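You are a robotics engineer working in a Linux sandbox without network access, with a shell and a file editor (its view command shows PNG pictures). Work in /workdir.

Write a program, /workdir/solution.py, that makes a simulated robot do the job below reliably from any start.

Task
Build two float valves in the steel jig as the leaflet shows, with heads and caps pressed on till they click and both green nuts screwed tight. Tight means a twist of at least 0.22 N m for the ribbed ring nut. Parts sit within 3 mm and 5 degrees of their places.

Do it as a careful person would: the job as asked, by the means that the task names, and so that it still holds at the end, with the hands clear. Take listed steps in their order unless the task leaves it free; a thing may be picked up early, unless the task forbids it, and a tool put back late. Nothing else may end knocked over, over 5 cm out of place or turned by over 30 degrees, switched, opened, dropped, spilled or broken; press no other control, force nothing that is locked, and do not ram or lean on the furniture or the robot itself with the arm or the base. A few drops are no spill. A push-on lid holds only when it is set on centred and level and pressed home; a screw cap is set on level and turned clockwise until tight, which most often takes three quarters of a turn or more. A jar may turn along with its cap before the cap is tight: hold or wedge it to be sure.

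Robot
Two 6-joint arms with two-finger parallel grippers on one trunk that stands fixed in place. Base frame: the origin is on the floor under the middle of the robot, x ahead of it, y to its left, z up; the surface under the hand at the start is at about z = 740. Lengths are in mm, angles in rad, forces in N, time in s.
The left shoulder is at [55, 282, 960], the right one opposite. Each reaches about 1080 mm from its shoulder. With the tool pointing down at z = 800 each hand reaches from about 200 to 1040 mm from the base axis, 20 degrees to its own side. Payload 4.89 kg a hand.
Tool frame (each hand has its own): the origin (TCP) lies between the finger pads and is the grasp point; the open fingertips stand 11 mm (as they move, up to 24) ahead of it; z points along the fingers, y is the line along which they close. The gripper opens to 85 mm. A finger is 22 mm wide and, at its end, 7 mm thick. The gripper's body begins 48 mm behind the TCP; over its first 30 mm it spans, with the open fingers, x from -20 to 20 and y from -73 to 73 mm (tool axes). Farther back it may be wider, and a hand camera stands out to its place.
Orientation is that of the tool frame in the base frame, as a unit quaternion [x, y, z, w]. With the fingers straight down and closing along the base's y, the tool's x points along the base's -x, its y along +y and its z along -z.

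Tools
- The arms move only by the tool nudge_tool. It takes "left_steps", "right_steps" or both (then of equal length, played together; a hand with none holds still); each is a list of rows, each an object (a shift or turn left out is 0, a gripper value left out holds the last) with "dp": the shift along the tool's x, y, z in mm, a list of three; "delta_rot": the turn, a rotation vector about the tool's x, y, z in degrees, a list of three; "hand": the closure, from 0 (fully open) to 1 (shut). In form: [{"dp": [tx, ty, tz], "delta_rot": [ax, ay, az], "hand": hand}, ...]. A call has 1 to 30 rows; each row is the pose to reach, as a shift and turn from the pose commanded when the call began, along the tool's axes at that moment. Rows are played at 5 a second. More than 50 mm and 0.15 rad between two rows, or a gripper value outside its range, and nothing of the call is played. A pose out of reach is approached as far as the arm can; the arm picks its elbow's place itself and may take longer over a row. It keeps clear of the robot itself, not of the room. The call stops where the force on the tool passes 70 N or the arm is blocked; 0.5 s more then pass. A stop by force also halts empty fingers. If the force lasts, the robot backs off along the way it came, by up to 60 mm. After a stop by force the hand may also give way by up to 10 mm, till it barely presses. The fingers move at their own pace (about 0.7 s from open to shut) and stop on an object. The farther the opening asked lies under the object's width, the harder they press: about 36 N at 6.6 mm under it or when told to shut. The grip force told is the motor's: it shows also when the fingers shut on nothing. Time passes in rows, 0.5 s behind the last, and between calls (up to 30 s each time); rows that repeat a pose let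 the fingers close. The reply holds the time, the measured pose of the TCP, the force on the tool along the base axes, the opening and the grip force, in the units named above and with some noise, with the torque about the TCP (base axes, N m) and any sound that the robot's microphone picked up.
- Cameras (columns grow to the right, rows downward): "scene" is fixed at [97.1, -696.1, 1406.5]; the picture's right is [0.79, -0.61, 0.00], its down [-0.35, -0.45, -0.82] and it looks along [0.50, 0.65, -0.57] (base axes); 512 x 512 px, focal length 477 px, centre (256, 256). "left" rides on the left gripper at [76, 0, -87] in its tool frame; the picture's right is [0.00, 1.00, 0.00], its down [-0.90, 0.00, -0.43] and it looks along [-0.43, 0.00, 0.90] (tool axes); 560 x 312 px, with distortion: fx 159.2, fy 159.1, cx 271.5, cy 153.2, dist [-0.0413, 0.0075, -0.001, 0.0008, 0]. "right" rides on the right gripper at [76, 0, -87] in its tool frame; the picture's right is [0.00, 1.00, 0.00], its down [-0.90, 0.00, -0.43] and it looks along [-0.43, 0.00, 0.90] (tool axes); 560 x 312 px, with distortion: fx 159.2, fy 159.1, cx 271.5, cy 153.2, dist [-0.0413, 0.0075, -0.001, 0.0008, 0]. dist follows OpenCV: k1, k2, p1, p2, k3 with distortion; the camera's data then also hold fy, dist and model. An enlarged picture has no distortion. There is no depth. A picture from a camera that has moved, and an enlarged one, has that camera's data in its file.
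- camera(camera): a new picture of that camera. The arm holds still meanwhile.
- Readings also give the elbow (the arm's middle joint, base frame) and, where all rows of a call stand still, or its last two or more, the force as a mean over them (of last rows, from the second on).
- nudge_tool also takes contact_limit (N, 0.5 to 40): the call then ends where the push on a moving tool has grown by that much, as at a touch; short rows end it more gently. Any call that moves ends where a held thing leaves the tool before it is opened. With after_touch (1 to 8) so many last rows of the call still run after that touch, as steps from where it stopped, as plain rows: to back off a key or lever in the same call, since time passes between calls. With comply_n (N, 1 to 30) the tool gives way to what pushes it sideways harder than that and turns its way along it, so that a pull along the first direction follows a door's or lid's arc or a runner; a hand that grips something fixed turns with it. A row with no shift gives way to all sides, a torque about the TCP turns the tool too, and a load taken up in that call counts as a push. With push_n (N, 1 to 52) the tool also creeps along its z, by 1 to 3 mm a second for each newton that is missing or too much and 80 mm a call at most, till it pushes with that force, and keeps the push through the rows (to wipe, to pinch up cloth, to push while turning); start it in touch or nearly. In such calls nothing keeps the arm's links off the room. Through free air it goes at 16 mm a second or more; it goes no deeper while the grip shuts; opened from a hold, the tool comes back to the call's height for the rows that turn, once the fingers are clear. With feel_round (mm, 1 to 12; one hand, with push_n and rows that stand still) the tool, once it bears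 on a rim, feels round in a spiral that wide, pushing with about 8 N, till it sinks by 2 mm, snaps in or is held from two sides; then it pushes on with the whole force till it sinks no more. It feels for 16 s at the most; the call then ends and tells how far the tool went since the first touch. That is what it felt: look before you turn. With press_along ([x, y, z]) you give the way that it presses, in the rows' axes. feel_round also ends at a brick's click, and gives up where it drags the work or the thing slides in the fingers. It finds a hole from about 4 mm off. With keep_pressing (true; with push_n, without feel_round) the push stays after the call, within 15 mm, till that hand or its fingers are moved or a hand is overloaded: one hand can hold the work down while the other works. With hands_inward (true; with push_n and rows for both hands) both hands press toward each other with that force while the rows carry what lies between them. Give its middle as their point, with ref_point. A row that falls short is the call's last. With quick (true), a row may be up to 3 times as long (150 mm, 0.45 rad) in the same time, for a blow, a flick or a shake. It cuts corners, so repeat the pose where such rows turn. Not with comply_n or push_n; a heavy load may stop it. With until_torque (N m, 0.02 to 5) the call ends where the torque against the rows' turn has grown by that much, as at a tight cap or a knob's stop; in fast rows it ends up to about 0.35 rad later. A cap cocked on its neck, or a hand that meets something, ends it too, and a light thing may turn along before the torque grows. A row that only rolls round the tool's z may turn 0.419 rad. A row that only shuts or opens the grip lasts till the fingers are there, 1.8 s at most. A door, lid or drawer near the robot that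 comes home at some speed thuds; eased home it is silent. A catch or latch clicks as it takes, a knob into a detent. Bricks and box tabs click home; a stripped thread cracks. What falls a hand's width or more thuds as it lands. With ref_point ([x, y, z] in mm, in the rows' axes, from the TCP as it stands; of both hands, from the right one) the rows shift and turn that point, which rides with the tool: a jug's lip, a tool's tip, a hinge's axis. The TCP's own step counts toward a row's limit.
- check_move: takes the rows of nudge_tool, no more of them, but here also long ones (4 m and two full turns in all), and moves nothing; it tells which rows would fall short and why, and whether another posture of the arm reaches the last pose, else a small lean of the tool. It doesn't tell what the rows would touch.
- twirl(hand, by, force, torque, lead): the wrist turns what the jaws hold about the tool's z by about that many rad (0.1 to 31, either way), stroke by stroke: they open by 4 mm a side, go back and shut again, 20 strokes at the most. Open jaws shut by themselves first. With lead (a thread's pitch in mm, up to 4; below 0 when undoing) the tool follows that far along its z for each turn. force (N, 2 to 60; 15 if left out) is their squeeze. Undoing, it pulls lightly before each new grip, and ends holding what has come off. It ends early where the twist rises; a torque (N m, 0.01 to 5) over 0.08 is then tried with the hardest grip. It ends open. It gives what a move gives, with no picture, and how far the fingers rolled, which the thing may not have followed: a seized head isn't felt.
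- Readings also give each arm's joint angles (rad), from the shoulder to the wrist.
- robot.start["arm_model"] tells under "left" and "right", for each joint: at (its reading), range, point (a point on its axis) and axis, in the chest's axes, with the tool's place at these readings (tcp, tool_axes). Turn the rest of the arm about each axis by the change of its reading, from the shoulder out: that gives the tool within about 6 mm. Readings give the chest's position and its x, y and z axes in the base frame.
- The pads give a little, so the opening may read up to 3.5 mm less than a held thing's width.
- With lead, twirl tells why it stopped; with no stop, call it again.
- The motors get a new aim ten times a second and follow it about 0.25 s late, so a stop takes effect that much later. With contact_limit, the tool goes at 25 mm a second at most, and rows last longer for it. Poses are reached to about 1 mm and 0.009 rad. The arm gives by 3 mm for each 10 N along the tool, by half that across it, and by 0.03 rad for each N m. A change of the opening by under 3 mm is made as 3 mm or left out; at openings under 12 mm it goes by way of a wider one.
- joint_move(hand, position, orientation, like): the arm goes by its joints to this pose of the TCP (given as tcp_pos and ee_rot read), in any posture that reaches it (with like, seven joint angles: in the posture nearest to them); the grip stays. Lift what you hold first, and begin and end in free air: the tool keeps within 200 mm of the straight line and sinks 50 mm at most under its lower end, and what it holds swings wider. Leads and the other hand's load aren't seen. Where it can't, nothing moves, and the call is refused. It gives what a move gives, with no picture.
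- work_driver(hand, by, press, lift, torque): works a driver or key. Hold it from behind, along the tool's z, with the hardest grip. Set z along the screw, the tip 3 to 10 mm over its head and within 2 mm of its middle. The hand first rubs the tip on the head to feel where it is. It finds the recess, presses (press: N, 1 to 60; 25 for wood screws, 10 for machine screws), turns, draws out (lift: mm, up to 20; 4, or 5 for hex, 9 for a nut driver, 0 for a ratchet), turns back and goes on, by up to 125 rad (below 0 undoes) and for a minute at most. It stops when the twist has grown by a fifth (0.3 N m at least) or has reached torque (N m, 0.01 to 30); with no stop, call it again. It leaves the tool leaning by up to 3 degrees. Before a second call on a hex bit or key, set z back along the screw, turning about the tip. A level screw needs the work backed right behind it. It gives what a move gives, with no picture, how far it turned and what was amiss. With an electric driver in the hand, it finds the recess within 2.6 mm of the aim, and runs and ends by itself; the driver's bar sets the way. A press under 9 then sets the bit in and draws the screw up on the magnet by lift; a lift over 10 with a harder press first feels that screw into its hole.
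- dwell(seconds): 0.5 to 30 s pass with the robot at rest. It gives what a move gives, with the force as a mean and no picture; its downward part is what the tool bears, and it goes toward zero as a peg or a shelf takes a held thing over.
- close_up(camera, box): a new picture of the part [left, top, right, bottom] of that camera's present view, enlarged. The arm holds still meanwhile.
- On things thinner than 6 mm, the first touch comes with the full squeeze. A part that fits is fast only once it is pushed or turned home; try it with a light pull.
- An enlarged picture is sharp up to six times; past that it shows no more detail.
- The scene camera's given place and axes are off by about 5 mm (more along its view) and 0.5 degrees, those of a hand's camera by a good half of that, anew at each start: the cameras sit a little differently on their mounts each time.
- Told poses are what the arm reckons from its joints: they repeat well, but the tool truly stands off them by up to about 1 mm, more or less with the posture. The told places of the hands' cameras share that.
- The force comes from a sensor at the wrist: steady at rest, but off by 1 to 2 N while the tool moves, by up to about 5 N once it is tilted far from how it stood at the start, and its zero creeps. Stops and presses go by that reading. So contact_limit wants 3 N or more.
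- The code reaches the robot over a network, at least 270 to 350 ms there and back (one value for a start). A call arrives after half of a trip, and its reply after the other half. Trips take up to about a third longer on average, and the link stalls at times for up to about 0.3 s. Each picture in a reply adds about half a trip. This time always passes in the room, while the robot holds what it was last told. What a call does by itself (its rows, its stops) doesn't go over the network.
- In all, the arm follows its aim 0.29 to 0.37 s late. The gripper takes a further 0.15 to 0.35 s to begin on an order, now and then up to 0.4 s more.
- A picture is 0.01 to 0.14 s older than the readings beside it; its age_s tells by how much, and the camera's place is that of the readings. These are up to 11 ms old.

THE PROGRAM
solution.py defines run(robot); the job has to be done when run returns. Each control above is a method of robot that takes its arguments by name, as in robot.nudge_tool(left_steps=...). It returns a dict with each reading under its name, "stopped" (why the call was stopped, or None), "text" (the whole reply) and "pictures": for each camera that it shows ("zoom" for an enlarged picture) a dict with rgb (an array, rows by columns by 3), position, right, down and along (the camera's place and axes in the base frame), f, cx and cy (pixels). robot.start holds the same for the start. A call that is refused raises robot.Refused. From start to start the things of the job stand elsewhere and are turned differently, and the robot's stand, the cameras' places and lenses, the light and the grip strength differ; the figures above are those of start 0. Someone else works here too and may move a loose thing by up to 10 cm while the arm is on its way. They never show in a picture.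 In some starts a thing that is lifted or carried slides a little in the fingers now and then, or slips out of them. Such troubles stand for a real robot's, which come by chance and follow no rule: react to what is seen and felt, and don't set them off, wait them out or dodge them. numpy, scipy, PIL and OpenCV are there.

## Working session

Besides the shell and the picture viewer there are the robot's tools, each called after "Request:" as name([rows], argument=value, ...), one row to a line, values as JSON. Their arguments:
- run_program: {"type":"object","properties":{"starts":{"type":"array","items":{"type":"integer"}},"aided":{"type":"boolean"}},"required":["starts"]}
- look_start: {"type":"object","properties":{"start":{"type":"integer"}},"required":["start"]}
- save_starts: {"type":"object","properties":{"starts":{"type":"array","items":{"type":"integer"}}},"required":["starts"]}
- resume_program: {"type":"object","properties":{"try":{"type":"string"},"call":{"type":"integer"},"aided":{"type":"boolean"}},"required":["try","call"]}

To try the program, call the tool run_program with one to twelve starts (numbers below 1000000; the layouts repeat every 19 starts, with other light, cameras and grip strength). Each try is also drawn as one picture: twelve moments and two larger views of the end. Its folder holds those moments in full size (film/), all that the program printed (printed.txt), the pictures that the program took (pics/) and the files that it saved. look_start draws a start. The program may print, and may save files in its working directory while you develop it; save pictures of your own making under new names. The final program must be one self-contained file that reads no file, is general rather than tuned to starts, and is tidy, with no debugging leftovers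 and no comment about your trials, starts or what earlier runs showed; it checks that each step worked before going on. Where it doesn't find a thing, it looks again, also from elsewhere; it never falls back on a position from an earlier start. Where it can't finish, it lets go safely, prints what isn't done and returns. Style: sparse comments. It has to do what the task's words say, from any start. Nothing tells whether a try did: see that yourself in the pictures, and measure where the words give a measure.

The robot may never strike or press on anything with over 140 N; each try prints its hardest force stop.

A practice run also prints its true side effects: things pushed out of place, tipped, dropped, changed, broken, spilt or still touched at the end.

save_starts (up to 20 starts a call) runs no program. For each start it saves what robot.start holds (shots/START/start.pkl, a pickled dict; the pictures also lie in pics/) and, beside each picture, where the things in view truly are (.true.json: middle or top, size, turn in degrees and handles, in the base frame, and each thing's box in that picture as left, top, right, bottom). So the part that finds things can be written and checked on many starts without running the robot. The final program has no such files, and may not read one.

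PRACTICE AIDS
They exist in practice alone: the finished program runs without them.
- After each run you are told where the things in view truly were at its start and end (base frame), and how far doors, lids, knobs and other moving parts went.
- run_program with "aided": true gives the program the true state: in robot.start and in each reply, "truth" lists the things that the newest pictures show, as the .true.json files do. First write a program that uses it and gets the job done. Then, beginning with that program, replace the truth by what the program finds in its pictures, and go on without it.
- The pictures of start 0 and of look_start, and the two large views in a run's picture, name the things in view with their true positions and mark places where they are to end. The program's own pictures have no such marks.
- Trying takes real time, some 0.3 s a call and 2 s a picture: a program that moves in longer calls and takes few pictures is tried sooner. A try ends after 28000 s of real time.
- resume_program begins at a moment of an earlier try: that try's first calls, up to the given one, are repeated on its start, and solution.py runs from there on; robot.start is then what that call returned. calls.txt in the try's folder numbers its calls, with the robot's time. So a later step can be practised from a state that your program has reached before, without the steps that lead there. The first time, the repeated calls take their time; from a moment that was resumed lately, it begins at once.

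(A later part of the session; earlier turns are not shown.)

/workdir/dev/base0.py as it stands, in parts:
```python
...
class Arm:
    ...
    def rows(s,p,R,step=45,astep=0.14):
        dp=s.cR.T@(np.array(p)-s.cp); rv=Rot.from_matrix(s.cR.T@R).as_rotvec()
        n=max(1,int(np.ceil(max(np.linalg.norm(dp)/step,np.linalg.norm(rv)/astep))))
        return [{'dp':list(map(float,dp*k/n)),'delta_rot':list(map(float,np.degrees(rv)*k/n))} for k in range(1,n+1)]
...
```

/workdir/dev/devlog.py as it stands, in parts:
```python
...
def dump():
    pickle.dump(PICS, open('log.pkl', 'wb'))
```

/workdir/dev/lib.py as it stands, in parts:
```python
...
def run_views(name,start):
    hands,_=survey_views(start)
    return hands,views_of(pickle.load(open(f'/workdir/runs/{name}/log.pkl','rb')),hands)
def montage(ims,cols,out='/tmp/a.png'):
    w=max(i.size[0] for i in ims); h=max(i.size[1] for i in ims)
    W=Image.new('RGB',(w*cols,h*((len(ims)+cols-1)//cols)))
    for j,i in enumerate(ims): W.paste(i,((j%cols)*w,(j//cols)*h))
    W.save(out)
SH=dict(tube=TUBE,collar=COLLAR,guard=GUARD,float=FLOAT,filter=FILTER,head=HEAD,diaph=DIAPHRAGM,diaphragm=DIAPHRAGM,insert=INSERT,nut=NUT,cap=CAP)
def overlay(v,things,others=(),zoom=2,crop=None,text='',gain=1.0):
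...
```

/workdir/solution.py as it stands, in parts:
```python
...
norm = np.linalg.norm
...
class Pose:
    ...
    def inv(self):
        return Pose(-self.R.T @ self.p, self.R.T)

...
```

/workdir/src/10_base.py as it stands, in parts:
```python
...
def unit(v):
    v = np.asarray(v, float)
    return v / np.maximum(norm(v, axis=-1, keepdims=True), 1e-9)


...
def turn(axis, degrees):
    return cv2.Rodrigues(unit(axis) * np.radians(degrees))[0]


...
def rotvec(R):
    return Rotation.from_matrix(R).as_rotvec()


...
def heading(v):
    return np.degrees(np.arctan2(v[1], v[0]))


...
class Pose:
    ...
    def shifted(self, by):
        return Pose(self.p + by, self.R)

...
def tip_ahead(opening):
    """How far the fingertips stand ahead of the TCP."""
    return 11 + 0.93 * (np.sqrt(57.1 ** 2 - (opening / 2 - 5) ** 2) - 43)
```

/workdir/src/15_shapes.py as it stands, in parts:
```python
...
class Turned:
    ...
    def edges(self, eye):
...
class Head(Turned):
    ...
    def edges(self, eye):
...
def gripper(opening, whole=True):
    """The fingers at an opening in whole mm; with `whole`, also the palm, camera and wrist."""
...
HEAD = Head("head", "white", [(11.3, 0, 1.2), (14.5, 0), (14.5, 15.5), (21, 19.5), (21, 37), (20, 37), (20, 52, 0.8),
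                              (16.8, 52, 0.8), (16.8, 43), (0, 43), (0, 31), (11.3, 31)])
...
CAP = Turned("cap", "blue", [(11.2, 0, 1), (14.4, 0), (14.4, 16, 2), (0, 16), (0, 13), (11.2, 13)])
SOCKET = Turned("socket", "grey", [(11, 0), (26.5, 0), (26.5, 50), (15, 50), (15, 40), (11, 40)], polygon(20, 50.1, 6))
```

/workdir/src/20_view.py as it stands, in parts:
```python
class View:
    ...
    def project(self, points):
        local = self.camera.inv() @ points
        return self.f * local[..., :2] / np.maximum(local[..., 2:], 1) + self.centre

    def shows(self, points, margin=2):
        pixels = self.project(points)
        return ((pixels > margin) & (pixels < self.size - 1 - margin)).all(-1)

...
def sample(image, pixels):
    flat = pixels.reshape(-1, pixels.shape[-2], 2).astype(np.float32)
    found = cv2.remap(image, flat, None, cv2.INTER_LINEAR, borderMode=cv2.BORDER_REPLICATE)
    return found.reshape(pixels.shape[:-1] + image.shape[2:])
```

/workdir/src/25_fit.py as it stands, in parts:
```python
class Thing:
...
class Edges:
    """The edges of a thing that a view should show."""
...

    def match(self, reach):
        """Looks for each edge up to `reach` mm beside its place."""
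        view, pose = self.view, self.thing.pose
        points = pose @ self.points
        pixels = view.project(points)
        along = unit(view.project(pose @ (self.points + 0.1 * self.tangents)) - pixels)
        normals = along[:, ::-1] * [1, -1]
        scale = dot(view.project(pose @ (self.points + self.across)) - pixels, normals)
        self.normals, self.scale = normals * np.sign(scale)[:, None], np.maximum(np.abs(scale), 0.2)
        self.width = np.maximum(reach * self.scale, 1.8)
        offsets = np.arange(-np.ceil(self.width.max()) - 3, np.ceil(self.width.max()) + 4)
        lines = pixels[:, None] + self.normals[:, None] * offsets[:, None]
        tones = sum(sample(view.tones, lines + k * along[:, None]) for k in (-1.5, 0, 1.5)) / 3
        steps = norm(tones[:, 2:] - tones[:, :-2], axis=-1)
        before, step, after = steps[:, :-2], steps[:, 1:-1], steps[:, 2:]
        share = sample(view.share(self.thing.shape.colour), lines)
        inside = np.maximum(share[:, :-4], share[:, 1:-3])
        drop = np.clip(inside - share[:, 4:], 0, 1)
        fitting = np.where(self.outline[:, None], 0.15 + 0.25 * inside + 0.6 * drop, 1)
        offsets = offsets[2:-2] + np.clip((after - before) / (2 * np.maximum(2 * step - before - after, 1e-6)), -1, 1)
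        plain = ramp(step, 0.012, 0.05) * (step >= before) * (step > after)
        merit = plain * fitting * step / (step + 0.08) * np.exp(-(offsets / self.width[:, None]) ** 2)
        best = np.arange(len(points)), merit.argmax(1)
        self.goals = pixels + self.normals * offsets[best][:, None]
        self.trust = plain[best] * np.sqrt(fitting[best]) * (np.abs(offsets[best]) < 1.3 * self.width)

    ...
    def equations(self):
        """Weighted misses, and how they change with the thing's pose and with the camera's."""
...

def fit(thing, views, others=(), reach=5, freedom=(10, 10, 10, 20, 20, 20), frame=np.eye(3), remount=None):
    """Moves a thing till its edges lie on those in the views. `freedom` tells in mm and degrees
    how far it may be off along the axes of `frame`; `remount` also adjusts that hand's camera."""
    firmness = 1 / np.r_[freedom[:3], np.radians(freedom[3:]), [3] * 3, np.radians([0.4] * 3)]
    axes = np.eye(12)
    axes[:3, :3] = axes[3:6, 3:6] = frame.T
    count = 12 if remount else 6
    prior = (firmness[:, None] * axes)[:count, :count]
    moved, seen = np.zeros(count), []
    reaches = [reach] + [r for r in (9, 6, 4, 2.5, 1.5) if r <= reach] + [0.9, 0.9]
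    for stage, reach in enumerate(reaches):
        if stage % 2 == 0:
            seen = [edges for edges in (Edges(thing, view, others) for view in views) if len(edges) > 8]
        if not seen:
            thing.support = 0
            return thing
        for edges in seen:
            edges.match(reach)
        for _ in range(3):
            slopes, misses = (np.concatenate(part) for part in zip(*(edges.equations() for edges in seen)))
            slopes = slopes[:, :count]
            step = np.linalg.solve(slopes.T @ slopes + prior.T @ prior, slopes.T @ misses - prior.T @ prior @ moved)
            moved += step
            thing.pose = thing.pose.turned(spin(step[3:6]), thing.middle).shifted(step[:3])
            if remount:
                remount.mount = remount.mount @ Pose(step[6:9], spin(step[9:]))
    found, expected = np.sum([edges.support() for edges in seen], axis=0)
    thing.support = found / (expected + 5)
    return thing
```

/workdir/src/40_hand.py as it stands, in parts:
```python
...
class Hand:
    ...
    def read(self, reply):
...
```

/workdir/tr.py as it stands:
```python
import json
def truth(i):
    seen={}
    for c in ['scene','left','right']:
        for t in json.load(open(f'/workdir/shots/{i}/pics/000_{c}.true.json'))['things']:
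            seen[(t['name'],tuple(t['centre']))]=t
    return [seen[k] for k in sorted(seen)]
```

View /tmp/a.png

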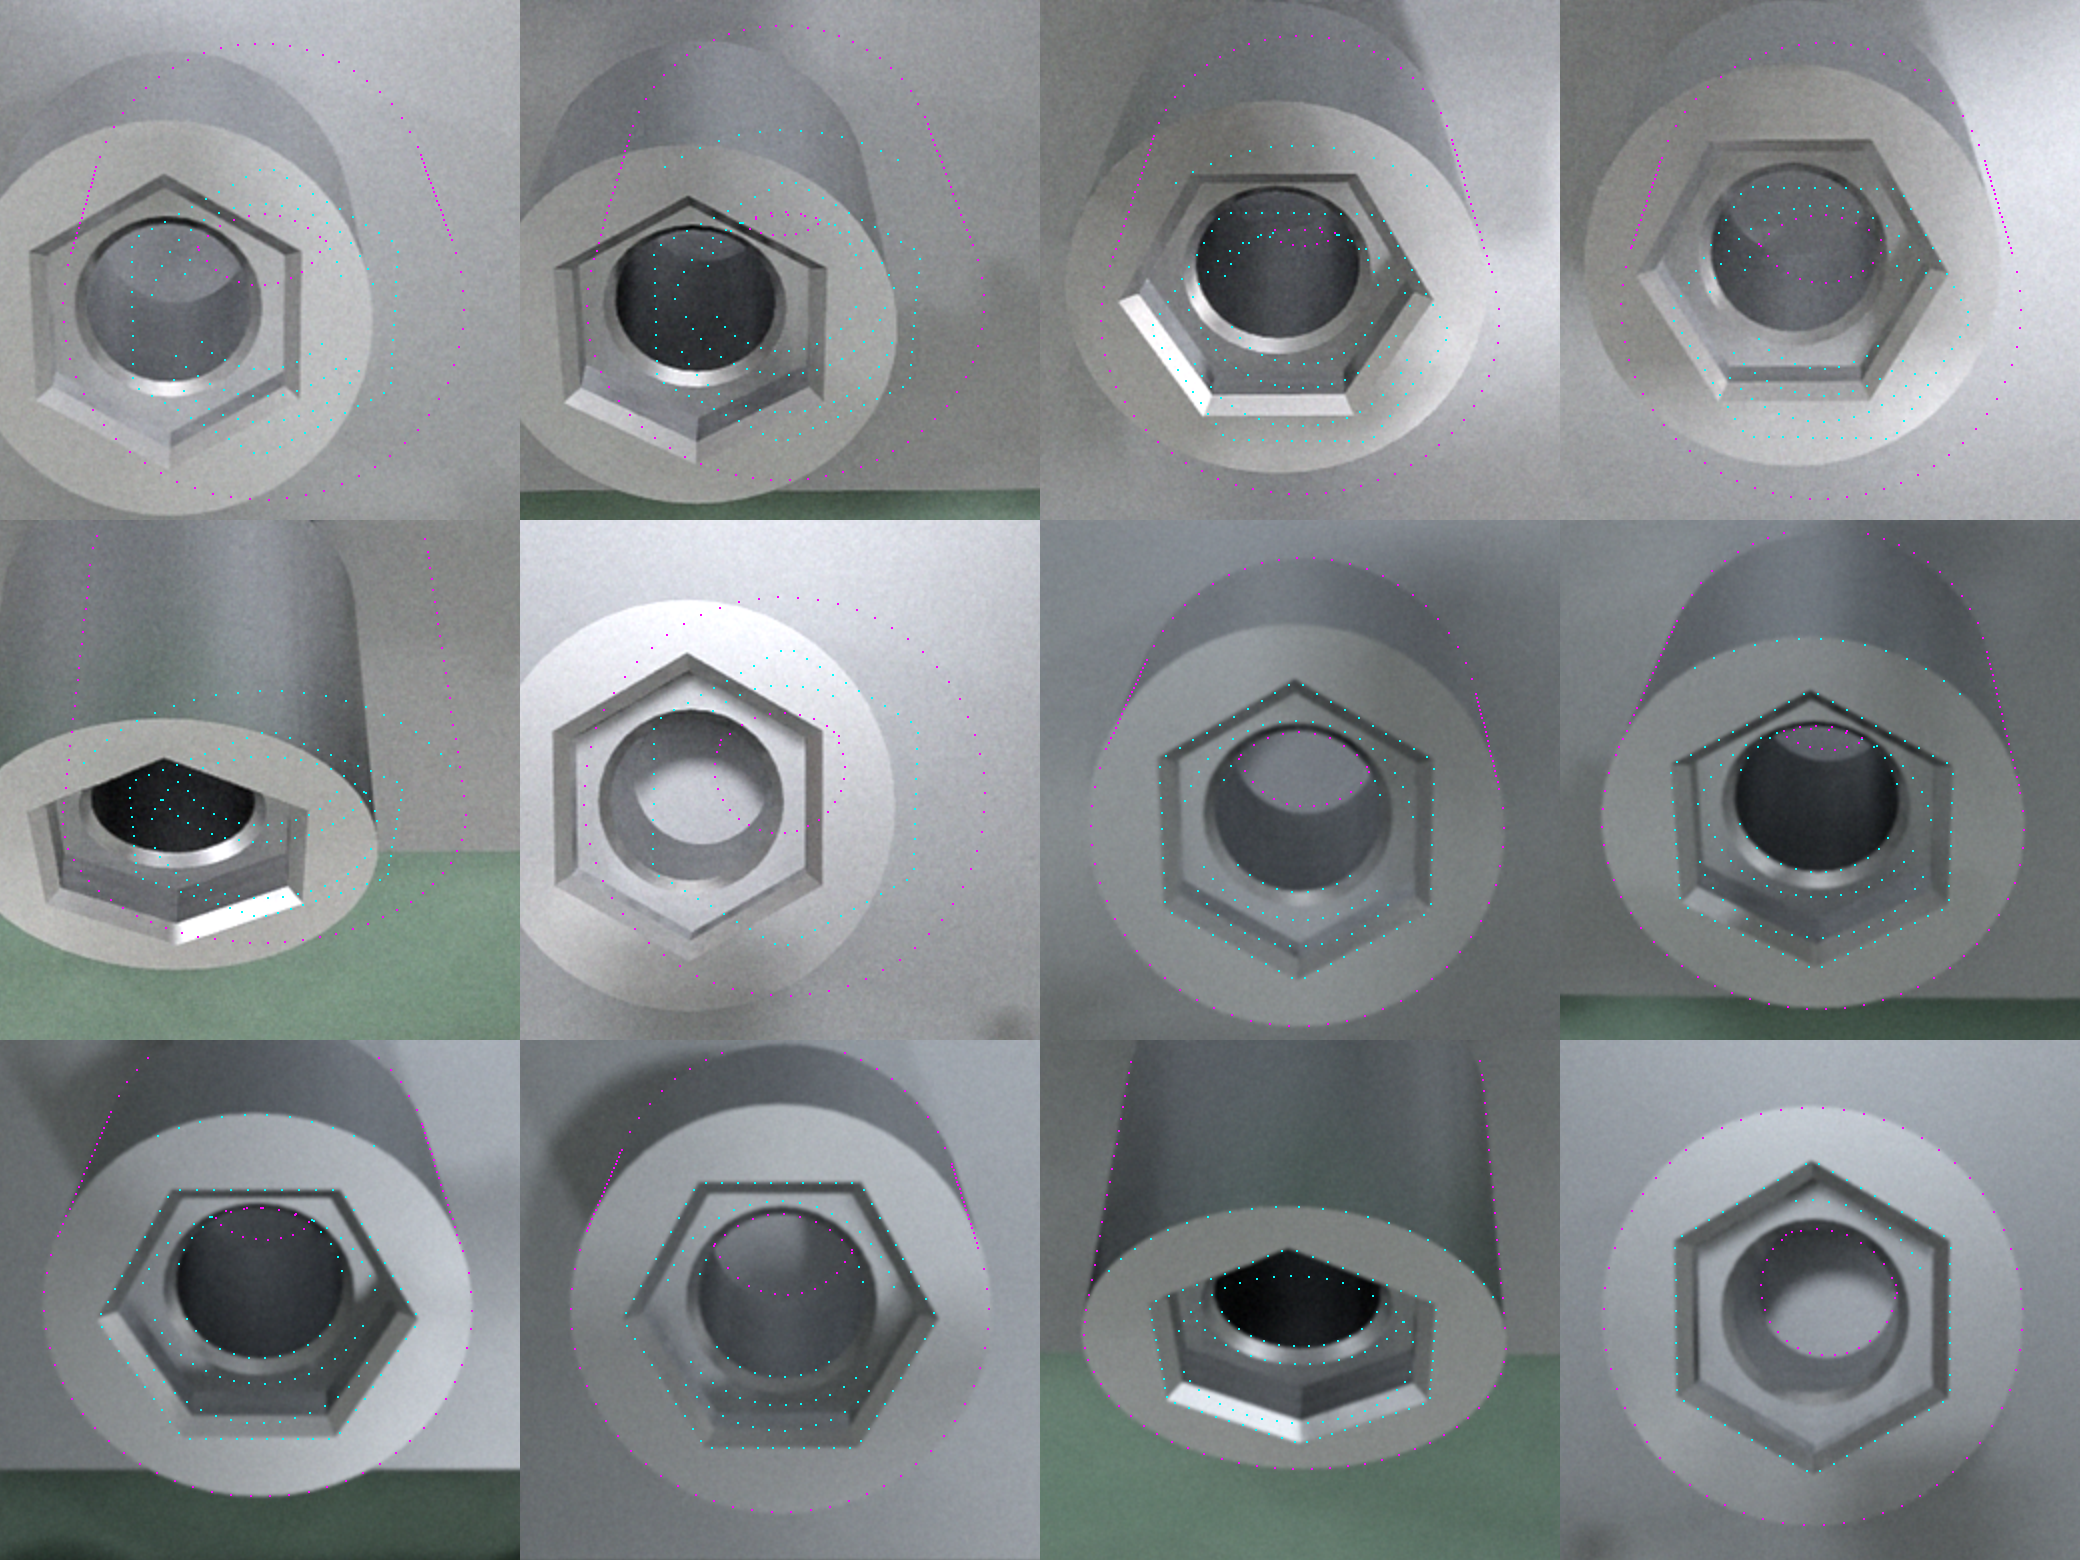

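```bash
cd /workdir; python - <<'E'
s=open('/workdir/src/25_fit.py').read()
s=s.replace('''    def match(self, reach):''','''    def contrast(self, shifts):
        """How plainly the edges show, for each shift of the thing."""
        view, pose = self.view, self.thing.pose
        points = pose @ self.points + shifts[:, None]
        inner, outer = (view.project(points + k * self.across @ pose.R.T) for k in (-0.9, 0.9))
        step = norm(sample(view.tones, inner) - sample(view.tones, outer), axis=-1)
        share = view.share(self.thing.shape.colour)
        drop = np.maximum(sample(share, inner) - sample(share, outer), 0)
        return (step / (step + 0.1) + drop * self.outline).sum(1)

    def match(self, reach):''')
s=s.replace('''def fit(thing''','''def slide(thing, views, shifts, others=()):
    """Moves a thing by that one of the shifts which suits the views best."""
    seen = [edges for edges in (Edges(thing, view, others) for view in views) if len(edges)]
    if seen:
        thing.pose = thing.pose.shifted(shifts[sum(edges.contrast(shifts) for edges in seen).argmax()])
    return thing


def grid(*spans):
    return np.stack(np.meshgrid(*spans), -1).reshape(-1, len(spans)).astype(float)


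def level_shifts(reach):
    span = np.arange(-reach, reach + 0.1, 1.2)
    return grid(span, span, [0])


def fit(thing''')
open('/workdir/src/25_fit.py','w').write(s)
s=open('/workdir/src/15_shapes.py').read()
s=s.replace("[(11, 0), (26.5, 0), (26.5, 50), (15, 50), (15, 40), (11, 40)]","[(0, 0), (26.5, 0), (26.5, 50), (0, 50)]")
open('/workdir/src/15_shapes.py','w').write(s)
E
cat >> dev/lib.py <<'E'
def calib(hand,W,guess):
    P=np.array([slide(Thing(SOCKET,Pose(guess)),[v],level_shifts(14)).pose.p for v in W])
    A=np.vstack([np.c_[np.eye(2),-v.tool.R[:2,:2]] for v in W])
    x=np.linalg.lstsq(A,P[:,:2].ravel(),rcond=None)[0]
    hand.mount=hand.mount.shifted([*x[2:],0])
    t=Thing(SOCKET,Pose([*x[:2],guess[2]]))
    fit(t,W,reach=4,freedom=(10,10,10,.01,.01,5),remount=hand)
    fit(t,W,reach=1.5,freedom=(10,10,10,.01,.01,5),remount=hand)
    return t
def dims(sets,sig=0.7,mount=False,reach=1.2):
    """sets: list of (thing, views, others). prints dr,dz for each ring/limb"""
    keys={}; rows=[]
    for k,(t,views,others) in enumerate(sets):
        sec=t.shape.section
        for v in views:
            e=Edges(t,v,others)
            if len(e)<8: continue
            e.match(reach); S,m=e.equations()
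            for i,p in enumerate(e.points):
                r=np.hypot(*p[:2]); d=norm(sec-[r,p[2]],axis=1); j=d.argmin()
                rad=t.pose.R@unit([p[0],p[1],0])
                if d[j]<0.01: key=('ring',j); comp=[(key+('r',),S[i,:3]@rad),(key+('z',),S[i,:3]@t.pose.axis)]
                elif abs(e.tangents[i,2])>0.99 and r<=t.shape.radius+.01: comp=[(('limb',round(r,1),'r'),S[i,:3]@rad)]
                else:
                    g='spout' if t.shape is HEAD else 'line'
                    comp=[((g,0,'r'),S[i,:3]@rad),((g,0,'z'),S[i,:3]@t.pose.axis)]
                    if g=='spout': comp.append(((g,0,'bore'),S[i,:3]@(t.pose.R@e.across[i])))
                for c,_ in comp: keys.setdefault(c,len(keys))
                rows.append((k,S[i],m[i],comp))
    n=6*len(sets)+6+len(keys); A=np.zeros((len(rows),n)); b=np.zeros(len(rows))
    for i,(k,S,m,comp) in enumerate(rows):
        A[i,6*k:6*k+6]=S[:6]; A[i,6*len(sets):6*len(sets)+6]=S[6:]*mount; b[i]=m
        for c,x in comp: A[i,6*len(sets)+6+keys[c]]=x
    pr=np.r_[np.tile([1/3]*3+[20]*3,len(sets)),[1/2]*3,[200]*3,[1/sig]*len(keys)]
    C=np.linalg.inv(A.T@A+np.diag(pr**2)); x=C@A.T@b; o=6*len(sets)+6
    out={}
    for c,j in sorted(keys.items()):
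        name=f"ring {sec[c[1]]}" if c[0]=='ring' else f"{c[0]} {c[1]}"
        out.setdefault(name,[]).append(f"d{c[2]}={x[o+j]:+.2f}({np.sqrt(C[o+j,o+j]):.2f})")
    print(sets[0][0].shape.name,'; '.join(k+' '+' '.join(v) for k,v in out.items()))
E
cat > /tmp/c.py <<'E'
exec(open('/workdir/dev/lib.py').read())
hands,V=run_views('014_start0',0)
for side,y in (('right',-100),('left',20)):
    W=[v for v in V if v.tag=='cal' and v.hand.side==side]
    t=calib(hands[side],W,[610,y,750])
    m=MOUNT.inv()@hands[side].mount
    print(side,t.pose.p,heading(t.pose.R[:,0]),t.support,hands[side].mount.p-MOUNT.p,np.degrees(rotvec(m.R)))
    dims([(t,W,[])],mount=True)
    for v in W:
        u=fit(Thing(SOCKET,t.pose),[v],reach=1.5,freedom=(10,10,.01,.01,.01,5)); print('  ',u.pose.p-t.pose.p,round(u.support,2),end='')
    print()
hands,V=run_views('010_start14',14)
for side in ('right','left'):
  for tag,y in (('jigL',20),('jigR',-100)):
    hands[side].mount=MOUNT
    W=[v for v in V if v.tag in(tag,'jig') and v.hand.side==side]
    W=[v for v in W if v.shows(np.array([610,y,800.]),40)]
    t=calib(hands[side],W,[610,y,750])
    m=MOUNT.inv()@hands[side].mount
    print(side,len(W),t.pose.p,heading(t.pose.R[:,0]),t.support,hands[side].mount.p-MOUNT.p,np.degrees(rotvec(m.R)))
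    dims([(t,W,[])],mount=True)
E
python /tmp/c.py
```

```text
right [609.65 -98.82 751.13] 0.1886754851705834 0.5798176223433639 [0.54 3.47 0.32] [ 0.45  0.44 -0.09]
socket limb 26.5 dr=+0.17(0.11); line 0 dr=+0.08(0.07) dz=-0.13(0.48); ring [26.5  0. ] dr=-0.03(0.16) dz=+0.23(0.65); ring [26.5 50. ] dr=+0.25(0.12) dz=-0.10(0.48)
   [-0.2 -0.   0. ] 0.52   [ 0.08 -0.03 -0.  ] 0.59   [-0.07  0.03 -0.  ] 0.59   [0.05 0.14 0.  ] 0.51   [ 0.06 -0.03  0.  ] 0.49   [ 0.08  0.08 -0.  ] 0.59   [-0.03  0.07 -0.  ] 0.76   [-0.03 -0.26 -0.  ] 0.65
left [609.24  21.45 750.16] -0.21352762069472986 0.5726197468141525 [-2.41  3.2   2.88] [ 0.08 -0.14 -0.01]
socket limb 26.5 dr=+0.20(0.11); line 0 dr=+0.09(0.08) dz=-0.14(0.48); ring [26.5  0. ] dr=-0.00(0.18) dz=+0.24(0.67); ring [26.5 50. ] dr=+0.31(0.12) dz=-0.09(0.48)
   [-0.07 -0.12  0.  ] 0.5   [-0.09  0.05 -0.  ] 0.61   [ 0.04  0.01 -0.  ] 0.63   [-0.14  0.11  0.  ] 0.48   [-0.01  0.1   0.  ] 0.39   [ 0.1   0.03 -0.  ] 0.54   [ 0.06 -0.06  0.  ] 0.76   [ 0.05 -0.05 -0.  ] 0.65
right 8 [609.46  19.82 750.37] 0.34091464092754514 0.6036633846094328 [ 0.01 -2.35 -0.56] [-0.18 -0.15 -0.19]
socket limb 26.5 dr=+0.16(0.15); line 0 dr=+0.01(0.10) dz=+0.06(0.47); ring [26.5  0. ] dr=-0.04(0.24) dz=-0.15(0.61); ring [26.5 50. ] dr=+0.20(0.14) dz=+0.10(0.47)
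right 8 [610.04 -98.46 750.08] 0.2526242182301359 0.5943513302598471 [-0.25 -3.3  -0.57] [-0.1   0.13  0.03]
socket limb 26.5 dr=+0.31(0.13); line 0 dr=+0.14(0.08) dz=+0.02(0.46); ring [26.5  0. ] dr=+0.09(0.23) dz=-0.17(0.61); ring [26.5 50. ] dr=+0.39(0.12) dz=+0.16(0.47)
left 10 [608.72  20.38 749.79] 0.27917348049381235 0.5912843732176769 [ 0.16 -0.92  7.63] [ 0.1  -0.12 -0.13]
socket limb 26.5 dr=+0.21(0.12); line 0 dr=+0.09(0.08) dz=+0.05(0.46); ring [26.5  0. ] dr=+0.01(0.21) dz=-0.23(0.60); ring [26.5 50. ] dr=+0.30(0.12) dz=+0.19(0.46)
left 6 [608.88 -97.58 749.72] -0.08043498373141922 0.629116165895497 [-0.08 -1.91  7.54] [0.19 0.14 0.41]
socket limb 26.5 dr=+0.14(0.16); line 0 dr=+0.03(0.10) dz=-0.01(0.47); ring [26.5  0. ] dr=-0.11(0.27) dz=-0.08(0.61); ring [26.5 50. ] dr=+0.22(0.15) dz=+0.09(0.47)
```

```bash
cd /workdir; sed -i 's/(26.5, 0), (26.5, 50), (0, 50)\], polygon(20, 50.1, 6)/(26.75, 0), (26.75, 50), (0, 50)], polygon(20.1, 50.01, 6)/' src/15_shapes.py; cat > /tmp/c.py <<'E'
exec(open('/workdir/dev/lib.py').read())
hands,V=run_views('010_start14',14)
for side in ('right','left'):
  for tag,y,y2 in (('jigL',20,-100),('jigR',-100,20)):
    hands[side].mount=MOUNT
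    W=[v for v in V if v.tag.startswith('jig') and v.hand.side==side]
    t=calib(hands[side],[v for v in W if v.shows(np.array([610,y,800.]),40)],[610,y,750])
    m=MOUNT.inv()@hands[side].mount
    print(side,t.pose.p,t.support,hands[side].mount.p-MOUNT.p,np.degrees(rotvec(m.R)))
    for v in W:
      for yy in (y,y2):
        if v.shows(np.array([610,yy,800.]),40):
            u=fit(Thing(SOCKET,Pose([t.pose.p[0],yy,t.pose.p[2]])),[v],reach=4,freedom=(10,10,.01,.01,.01,5)); 
            if tag=='jigL': print('    ',v.tag,v.tool.p,round(heading(v.tool.R[:,0])),u.pose.p,round(u.support,2))
E
python /tmp/c.py
```

```text
right [609.24  20.22 750.59] 0.6194325613830898 [ 0.13 -2.61 -1.66] [-0.17 -0.06 -0.16]
     jig [693.47 -34.43 828.76] -180 [609.17  20.4  750.59] 0.59
     jig [693.47 -34.43 828.76] -180 [609.89 -98.65 750.59] 0.64
     jig [693.68 -34.62 928.47] -180 [609.25  20.28 750.59] 0.59
     jig [693.68 -34.62 928.47] -180 [610.01 -99.14 750.59] 0.59
     jigL [657.22  16.84 848.53] -110 [609.22  20.21 750.59] 0.64
     jig [657.23  16.84 848.53] -110 [609.23  20.28 750.59] 0.62
     jigL [658.1  -85.82 848.46] 110 [609.25  20.27 750.59] 0.59
     jigR [658.09 -85.82 848.46] 110 [609.99 -98.66 750.59] 0.63
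     jigR [603.67   6.77 868.4 ] -50 [610.06 -98.82 750.59] 0.59
     jig [603.67   6.77 868.4 ] -50 [610.08 -98.82 750.59] 0.57
     jig [715.28 -34.45 819.51] -180 [609.31  19.96 750.59] 0.62
     jig [715.28 -34.45 819.51] -180 [610.14 -98.96 750.59] 0.64
     jig [693.74 -61.3  843.1 ] -180 [609.15  20.1  750.59] 0.65
     jig [693.74 -61.3  843.1 ] -180 [609.73 -98.83 750.59] 0.67
     jig [693.85  -8.34 842.95] 180 [609.37  20.13 750.59] 0.66
     jig [693.85  -8.34 842.95] 180 [610.12 -99.   750.59] 0.62
right [609.79 -98.85 750.31] 0.6249588980664706 [-0.17 -3.1  -1.69] [-0.08  0.05  0.06]
left [608.53  20.75 750.  ] 0.6106245235263746 [ 0.22 -1.06  6.61] [ 0.13 -0.08 -0.1 ]
     jig [693.71 -34.94 829.13] -180 [608.43  20.77 750.  ] 0.6
     jig [693.71 -34.94 829.13] -180 [609.  -98.3 750. ] 0.64
     jig [693.64 -34.66 929.15] -180 [608.52  20.8  750.  ] 0.6
     jig [693.64 -34.66 929.15] -180 [609.08 -98.69 750.  ] 0.58
     jigL [657.67  16.65 848.67] -110 [608.61  20.7  750.  ] 0.63
     jig [657.67  16.64 848.77] -110 [608.61  20.72 750.  ] 0.58
     jigL [657.27 -85.9  848.71] 110 [608.47  20.78 750.  ] 0.57
     jigR [657.27 -85.9  848.81] 110 [609.03 -98.28 750.  ] 0.52
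     jigL [603.64 -76.4  868.91] 50 [608.57  20.74 750.  ] 0.5
     jig [603.54 -76.39 868.91] 50 [608.47  20.67 750.  ] 0.57
     jig [715.19 -34.57 819.53] -180 [608.55  20.7  750.  ] 0.61
     jig [715.19 -34.57 819.53] -180 [609.22 -98.4  750.  ] 0.63
     jig [693.16 -61.05 843.35] -180 [608.53  20.91 750.  ] 0.66
     jig [693.16 -61.05 843.35] -180 [608.87 -98.1  750.  ] 0.68
     jig [694.39  -7.75 843.08] 180 [608.56  20.81 750.  ] 0.68
     jig [694.39  -7.75 843.08] 180 [609.08 -98.62 750.  ] 0.63
left [608.65 -98.01 749.94] 0.6466114588165506 [ 0.03 -1.66  6.58] [0.2  0.04 0.39]
```

```bash
cd /workdir; sed -i 's/(26.75, 0), (26.75, 50), (0, 50)\], polygon(20.1,/(27, 0), (27, 50), (0, 50)], polygon(20.25,/' src/15_shapes.py; python /tmp/c.py | grep -v jig[LR] | head -14; cat > /tmp/c2.py <<'E'
exec(open('/workdir/dev/lib.py').read())
hands,V=run_views('014_start0',0)
for side,y in (('right',-100),('left',20)):
    W=[v for v in V if v.tag=='cal' and v.hand.side==side]
    t=calib(hands[side],W,[610,y,750])
    m=MOUNT.inv()@hands[side].mount
    print(side,t.pose.p,heading(t.pose.R[:,0]),t.support,hands[side].mount.p-MOUNT.p,np.degrees(rotvec(m.R)))
    dims([(t,W,[])],mount=True)
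M={0:{s:(h.mount.p,h.mount.R) for s,h in hands.items()}}
hands,V=run_views('010_start14',14)
for side,y in (('right',-100),('left',20)):
    W=[v for v in V if v.tag.startswith('jig') and v.hand.side==side and v.shows(np.array([610,y,800.]),40)]
    t=calib(hands[side],W,[610,y,750]); dims([(t,W,[])],mount=True)
M[14]={s:(h.mount.p,h.mount.R) for s,h in hands.items()}
pickle.dump(M,open('/workdir/dev/mounts.pkl','wb'))
E
python /tmp/c2.py
```

```text
right [608.98  20.66 750.79] 0.6162666952302013 [ 0.29 -2.92 -2.92] [-0.16  0.04 -0.13]
     jig [693.47 -34.43 828.76] -180 [608.9   20.9  750.79] 0.59
     jig [693.47 -34.43 828.76] -180 [609.67 -99.22 750.79] 0.66
     jig [693.68 -34.62 928.47] -180 [609.    20.68 750.79] 0.57
     jig [693.68 -34.62 928.47] -180 [609.8  -99.29 750.79] 0.59
     jig [657.23  16.84 848.53] -110 [608.97  20.72 750.79] 0.62
     jig [603.67   6.77 868.4 ] -50 [609.89 -99.35 750.79] 0.57
     jig [715.28 -34.45 819.51] -180 [609.07  20.44 750.79] 0.61
     jig [715.28 -34.45 819.51] -180 [609.98 -99.39 750.79] 0.63
     jig [693.74 -61.3  843.1 ] -180 [608.88  20.56 750.79] 0.64
     jig [693.74 -61.3  843.1 ] -180 [609.5  -99.4  750.79] 0.68
     jig [693.85  -8.34 842.95] 180 [609.1   20.57 750.79] 0.66
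     jig [693.85  -8.34 842.95] 180 [609.93 -99.37 750.79] 0.62
right [609.54 -99.33 750.51] 0.631443770557422 [-0.05 -2.87 -2.99] [-0.06 -0.03  0.05]
right [609.68 -98.89 751.23] 0.20365903393275117 0.5814858782811249 [ 2.56  3.53 -1.73] [ 0.16  0.44 -0.11]
socket limb 27.0 dr=-0.12(0.11); line 0 dr=-0.03(0.07) dz=-0.06(0.48); ring [27.  0.] dr=-0.32(0.18) dz=+0.17(0.66); ring [27. 50.] dr=-0.05(0.12) dz=-0.11(0.48)
left [609.25  21.36 750.26] -0.22506426640474805 0.593423643534664 [-0.46  3.42  0.84] [-0.21 -0.2  -0.01]
socket limb 27.0 dr=-0.08(0.11); line 0 dr=-0.02(0.08) dz=-0.09(0.48); ring [27.  0.] dr=-0.27(0.18) dz=+0.23(0.67); ring [27. 50.] dr=+0.01(0.12) dz=-0.13(0.48)
socket limb 27.0 dr=-0.03(0.12); line 0 dr=-0.02(0.07) dz=-0.02(0.47); ring [27.  0.] dr=-0.23(0.22) dz=-0.02(0.62); ring [27. 50.] dr=+0.02(0.12) dz=+0.04(0.47)
socket limb 27.0 dr=-0.13(0.12); line 0 dr=-0.06(0.07) dz=+0.03(0.47); ring [27.  0.] dr=-0.33(0.21) dz=-0.12(0.61); ring [27. 50.] dr=-0.07(0.11) dz=+0.08(0.47)
```

```bash
cd /workdir
sed -i 's/(27, 0), (27, 50), (0, 50)\], polygon(20.25, 50.01, 6)/(27, 0), (27, 52), (0, 52)], polygon(20.25, 52.01, 6)/' src/15_shapes.py
cat >> dev/lib.py <<'E'
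def mounted(name,start):
    hands,V=run_views(name,start)
    for s,m in pickle.load(open('/workdir/dev/mounts.pkl','rb'))[start].items(): hands[s].mount=Pose(*m)
    return hands,V
E
cat > /tmp/c.py <<'E'
exec(open('/workdir/dev/lib.py').read())
_,V=mounted('006_start14',14); _,V2=mounted('010_start14',14)
V=[v for v in V if not v.tag.startswith(('cap','nut'))]+V2
ims=[]
W=dict(diaph=11,insert=22,collar=34,head=40,guard=57,float=48,filter=12,tube=22,cap=29,nut=50)
names=sys.argv[1].split(',')
for n in names:
    sh=SH[n]; sets=[]
    for v in V:
        if not (v.tag.startswith(n+'_side') or v.tag.startswith(n+'_under')): continue
        T=Pose(v.log['rp'],v.log['rR']); G=Thing(gripper(W[n]),T)
        best=None
        for yaw in ((0,180) if n=='head' else (0,)):
            t=Thing(sh,T@Pose([0,0,tip_ahead(W[n])-10+sh.height],turn(X,180)@turn(Z,yaw)))
            slide(t,[v],grid(np.arange(-3,3.1,1),np.arange(-3,3.1,1),np.arange(-25,8,1.))@T.R.T,[G])
            fit(t,[v],[G],reach=2.5,freedom=(3,3,10,1,1,10),frame=T.R)
            if best is None or t.support>best.support: best=t
        t=best; sets.append((t,[v],[G]))
        if len(sets)<=int(sys.argv[2]) or 'under' in v.tag and len(sets)<6: ims.append(overlay(v,[t],[G],crop=624,text=f'{v.tag} {t.support:.2f} {(T.inv()@t.top).round(1)}'))
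    dims(sets)
montage(ims,3)
E
python /tmp/c.py diaph,insert,collar,filter,cap,nut 1
```

```text
diaphragm limb 5.4 dr=+0.06(0.29); limb 16.0 dr=-0.16(0.28); line 0 dr=-0.03(0.67) dz=+0.05(0.38); ring [16.  0.] dr=-0.20(0.33) dz=+0.03(0.39); ring [16.  4.] dr=+0.03(0.30) dz=-0.12(0.39); ring [ 5.4 14. ] dr=+0.03(0.67) dz=+0.09(0.38)
insert limb 11.0 dr=-0.07(0.21); limb 16.0 dr=+0.04(0.23); limb 18.5 dr=+0.04(0.33); ring [7. 1.] dr=+0.01(0.24) dz=+0.28(0.44); ring [8. 0.] dr=+0.07(0.43) dz=-0.04(0.57); ring [15.  0.] dr=-0.07(0.30) dz=+0.13(0.31); ring [16.  1.] dr=+0.08(0.24) dz=+0.22(0.37); ring [16.  5.] dr=-0.07(0.43) dz=-0.04(0.59); ring [18.5  5. ] dr=+0.10(0.22) dz=-0.14(0.29); ring [18.5  8.5] dr=+0.08(0.28) dz=-0.36(0.37); ring [11.  26.2] dr=+0.04(0.37) dz=-0.01(0.45); ring [10.2 27. ] dr=-0.04(0.61) dz=+0.07(0.36); ring [ 7. 12.] dr=+0.14(0.58) dz=-0.11(0.61)
collar limb 17.0 dr=-0.13(0.20); ring [11.75  1.  ] dr=-0.03(0.27) dz=-0.05(0.49); ring [12.75  0.  ] dr=-0.12(0.39) dz=+0.03(0.55); ring [16.  0.] dr=+0.07(0.31) dz=+0.02(0.35); ring [17.  1.] dr=-0.26(0.28) dz=-0.23(0.40); ring [17. 23.] dr=-0.26(0.33) dz=+0.30(0.45); ring [16. 24.] dr=-0.04(0.62) dz=+0.00(0.39); ring [11.75 23.  ] dr=+0.05(0.53) dz=-0.04(0.60)
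filter limb 6.2 dr=-0.05(0.30); limb 6.7 dr=-0.19(0.11); line 0 dr=+0.06(0.55) dz=-0.06(0.55); ring [4.7 0. ] dr=+0.10(0.26) dz=-0.09(0.40); ring [6.7 2. ] dr=-0.08(0.26) dz=-0.02(0.42); ring [ 6.7 32. ] dr=-0.11(0.51) dz=-0.05(0.65); ring [ 9. 32.] dr=+0.01(0.20) dz=+0.12(0.37); ring [ 9. 34.] dr=-0.03(0.28) dz=+0.08(0.37); ring [ 6.2 43.3] dr=-0.24(0.42) dz=+0.09(0.53); ring [ 5.5 44. ] dr=-0.03(0.67) dz=-0.08(0.40)
cap limb 14.4 dr=-0.20(0.21); line 0 dr=-0.04(0.60) dz=-0.04(0.60); ring [11.2  1. ] dr=-0.16(0.23) dz=-0.03(0.44); ring [12.2  0. ] dr=+0.06(0.36) dz=-0.11(0.52); ring [14.4  0. ] dr=-0.24(0.25) dz=-0.14(0.35); ring [14.4 14. ] dr=-0.17(0.31) dz=+0.15(0.37); ring [12.4 16. ] dr=-0.16(0.64) dz=+0.13(0.36); ring [11.2 13. ] dr=+0.02(0.52) dz=+0.03(0.59)
nut limb 24.7 dr=+0.04(0.27); ring [20.5  0. ] dr=-0.22(0.26) dz=+0.47(0.43); ring [24.7  0. ] dr=-0.19(0.28) dz=-0.12(0.33); ring [24.7 15.2] dr=-0.00(0.32) dz=-0.04(0.41); ring [23.9 16. ] dr=-0.07(0.62) dz=+0.17(0.35); ring [12. 16.] dr=+0.14(0.34) dz=-0.24(0.50); ring [12. 13.] dr=+0.01(0.20) dz=-0.18(0.40); ring [20.5 13. ] dr=+0.13(0.45) dz=-0.09(0.57)
```

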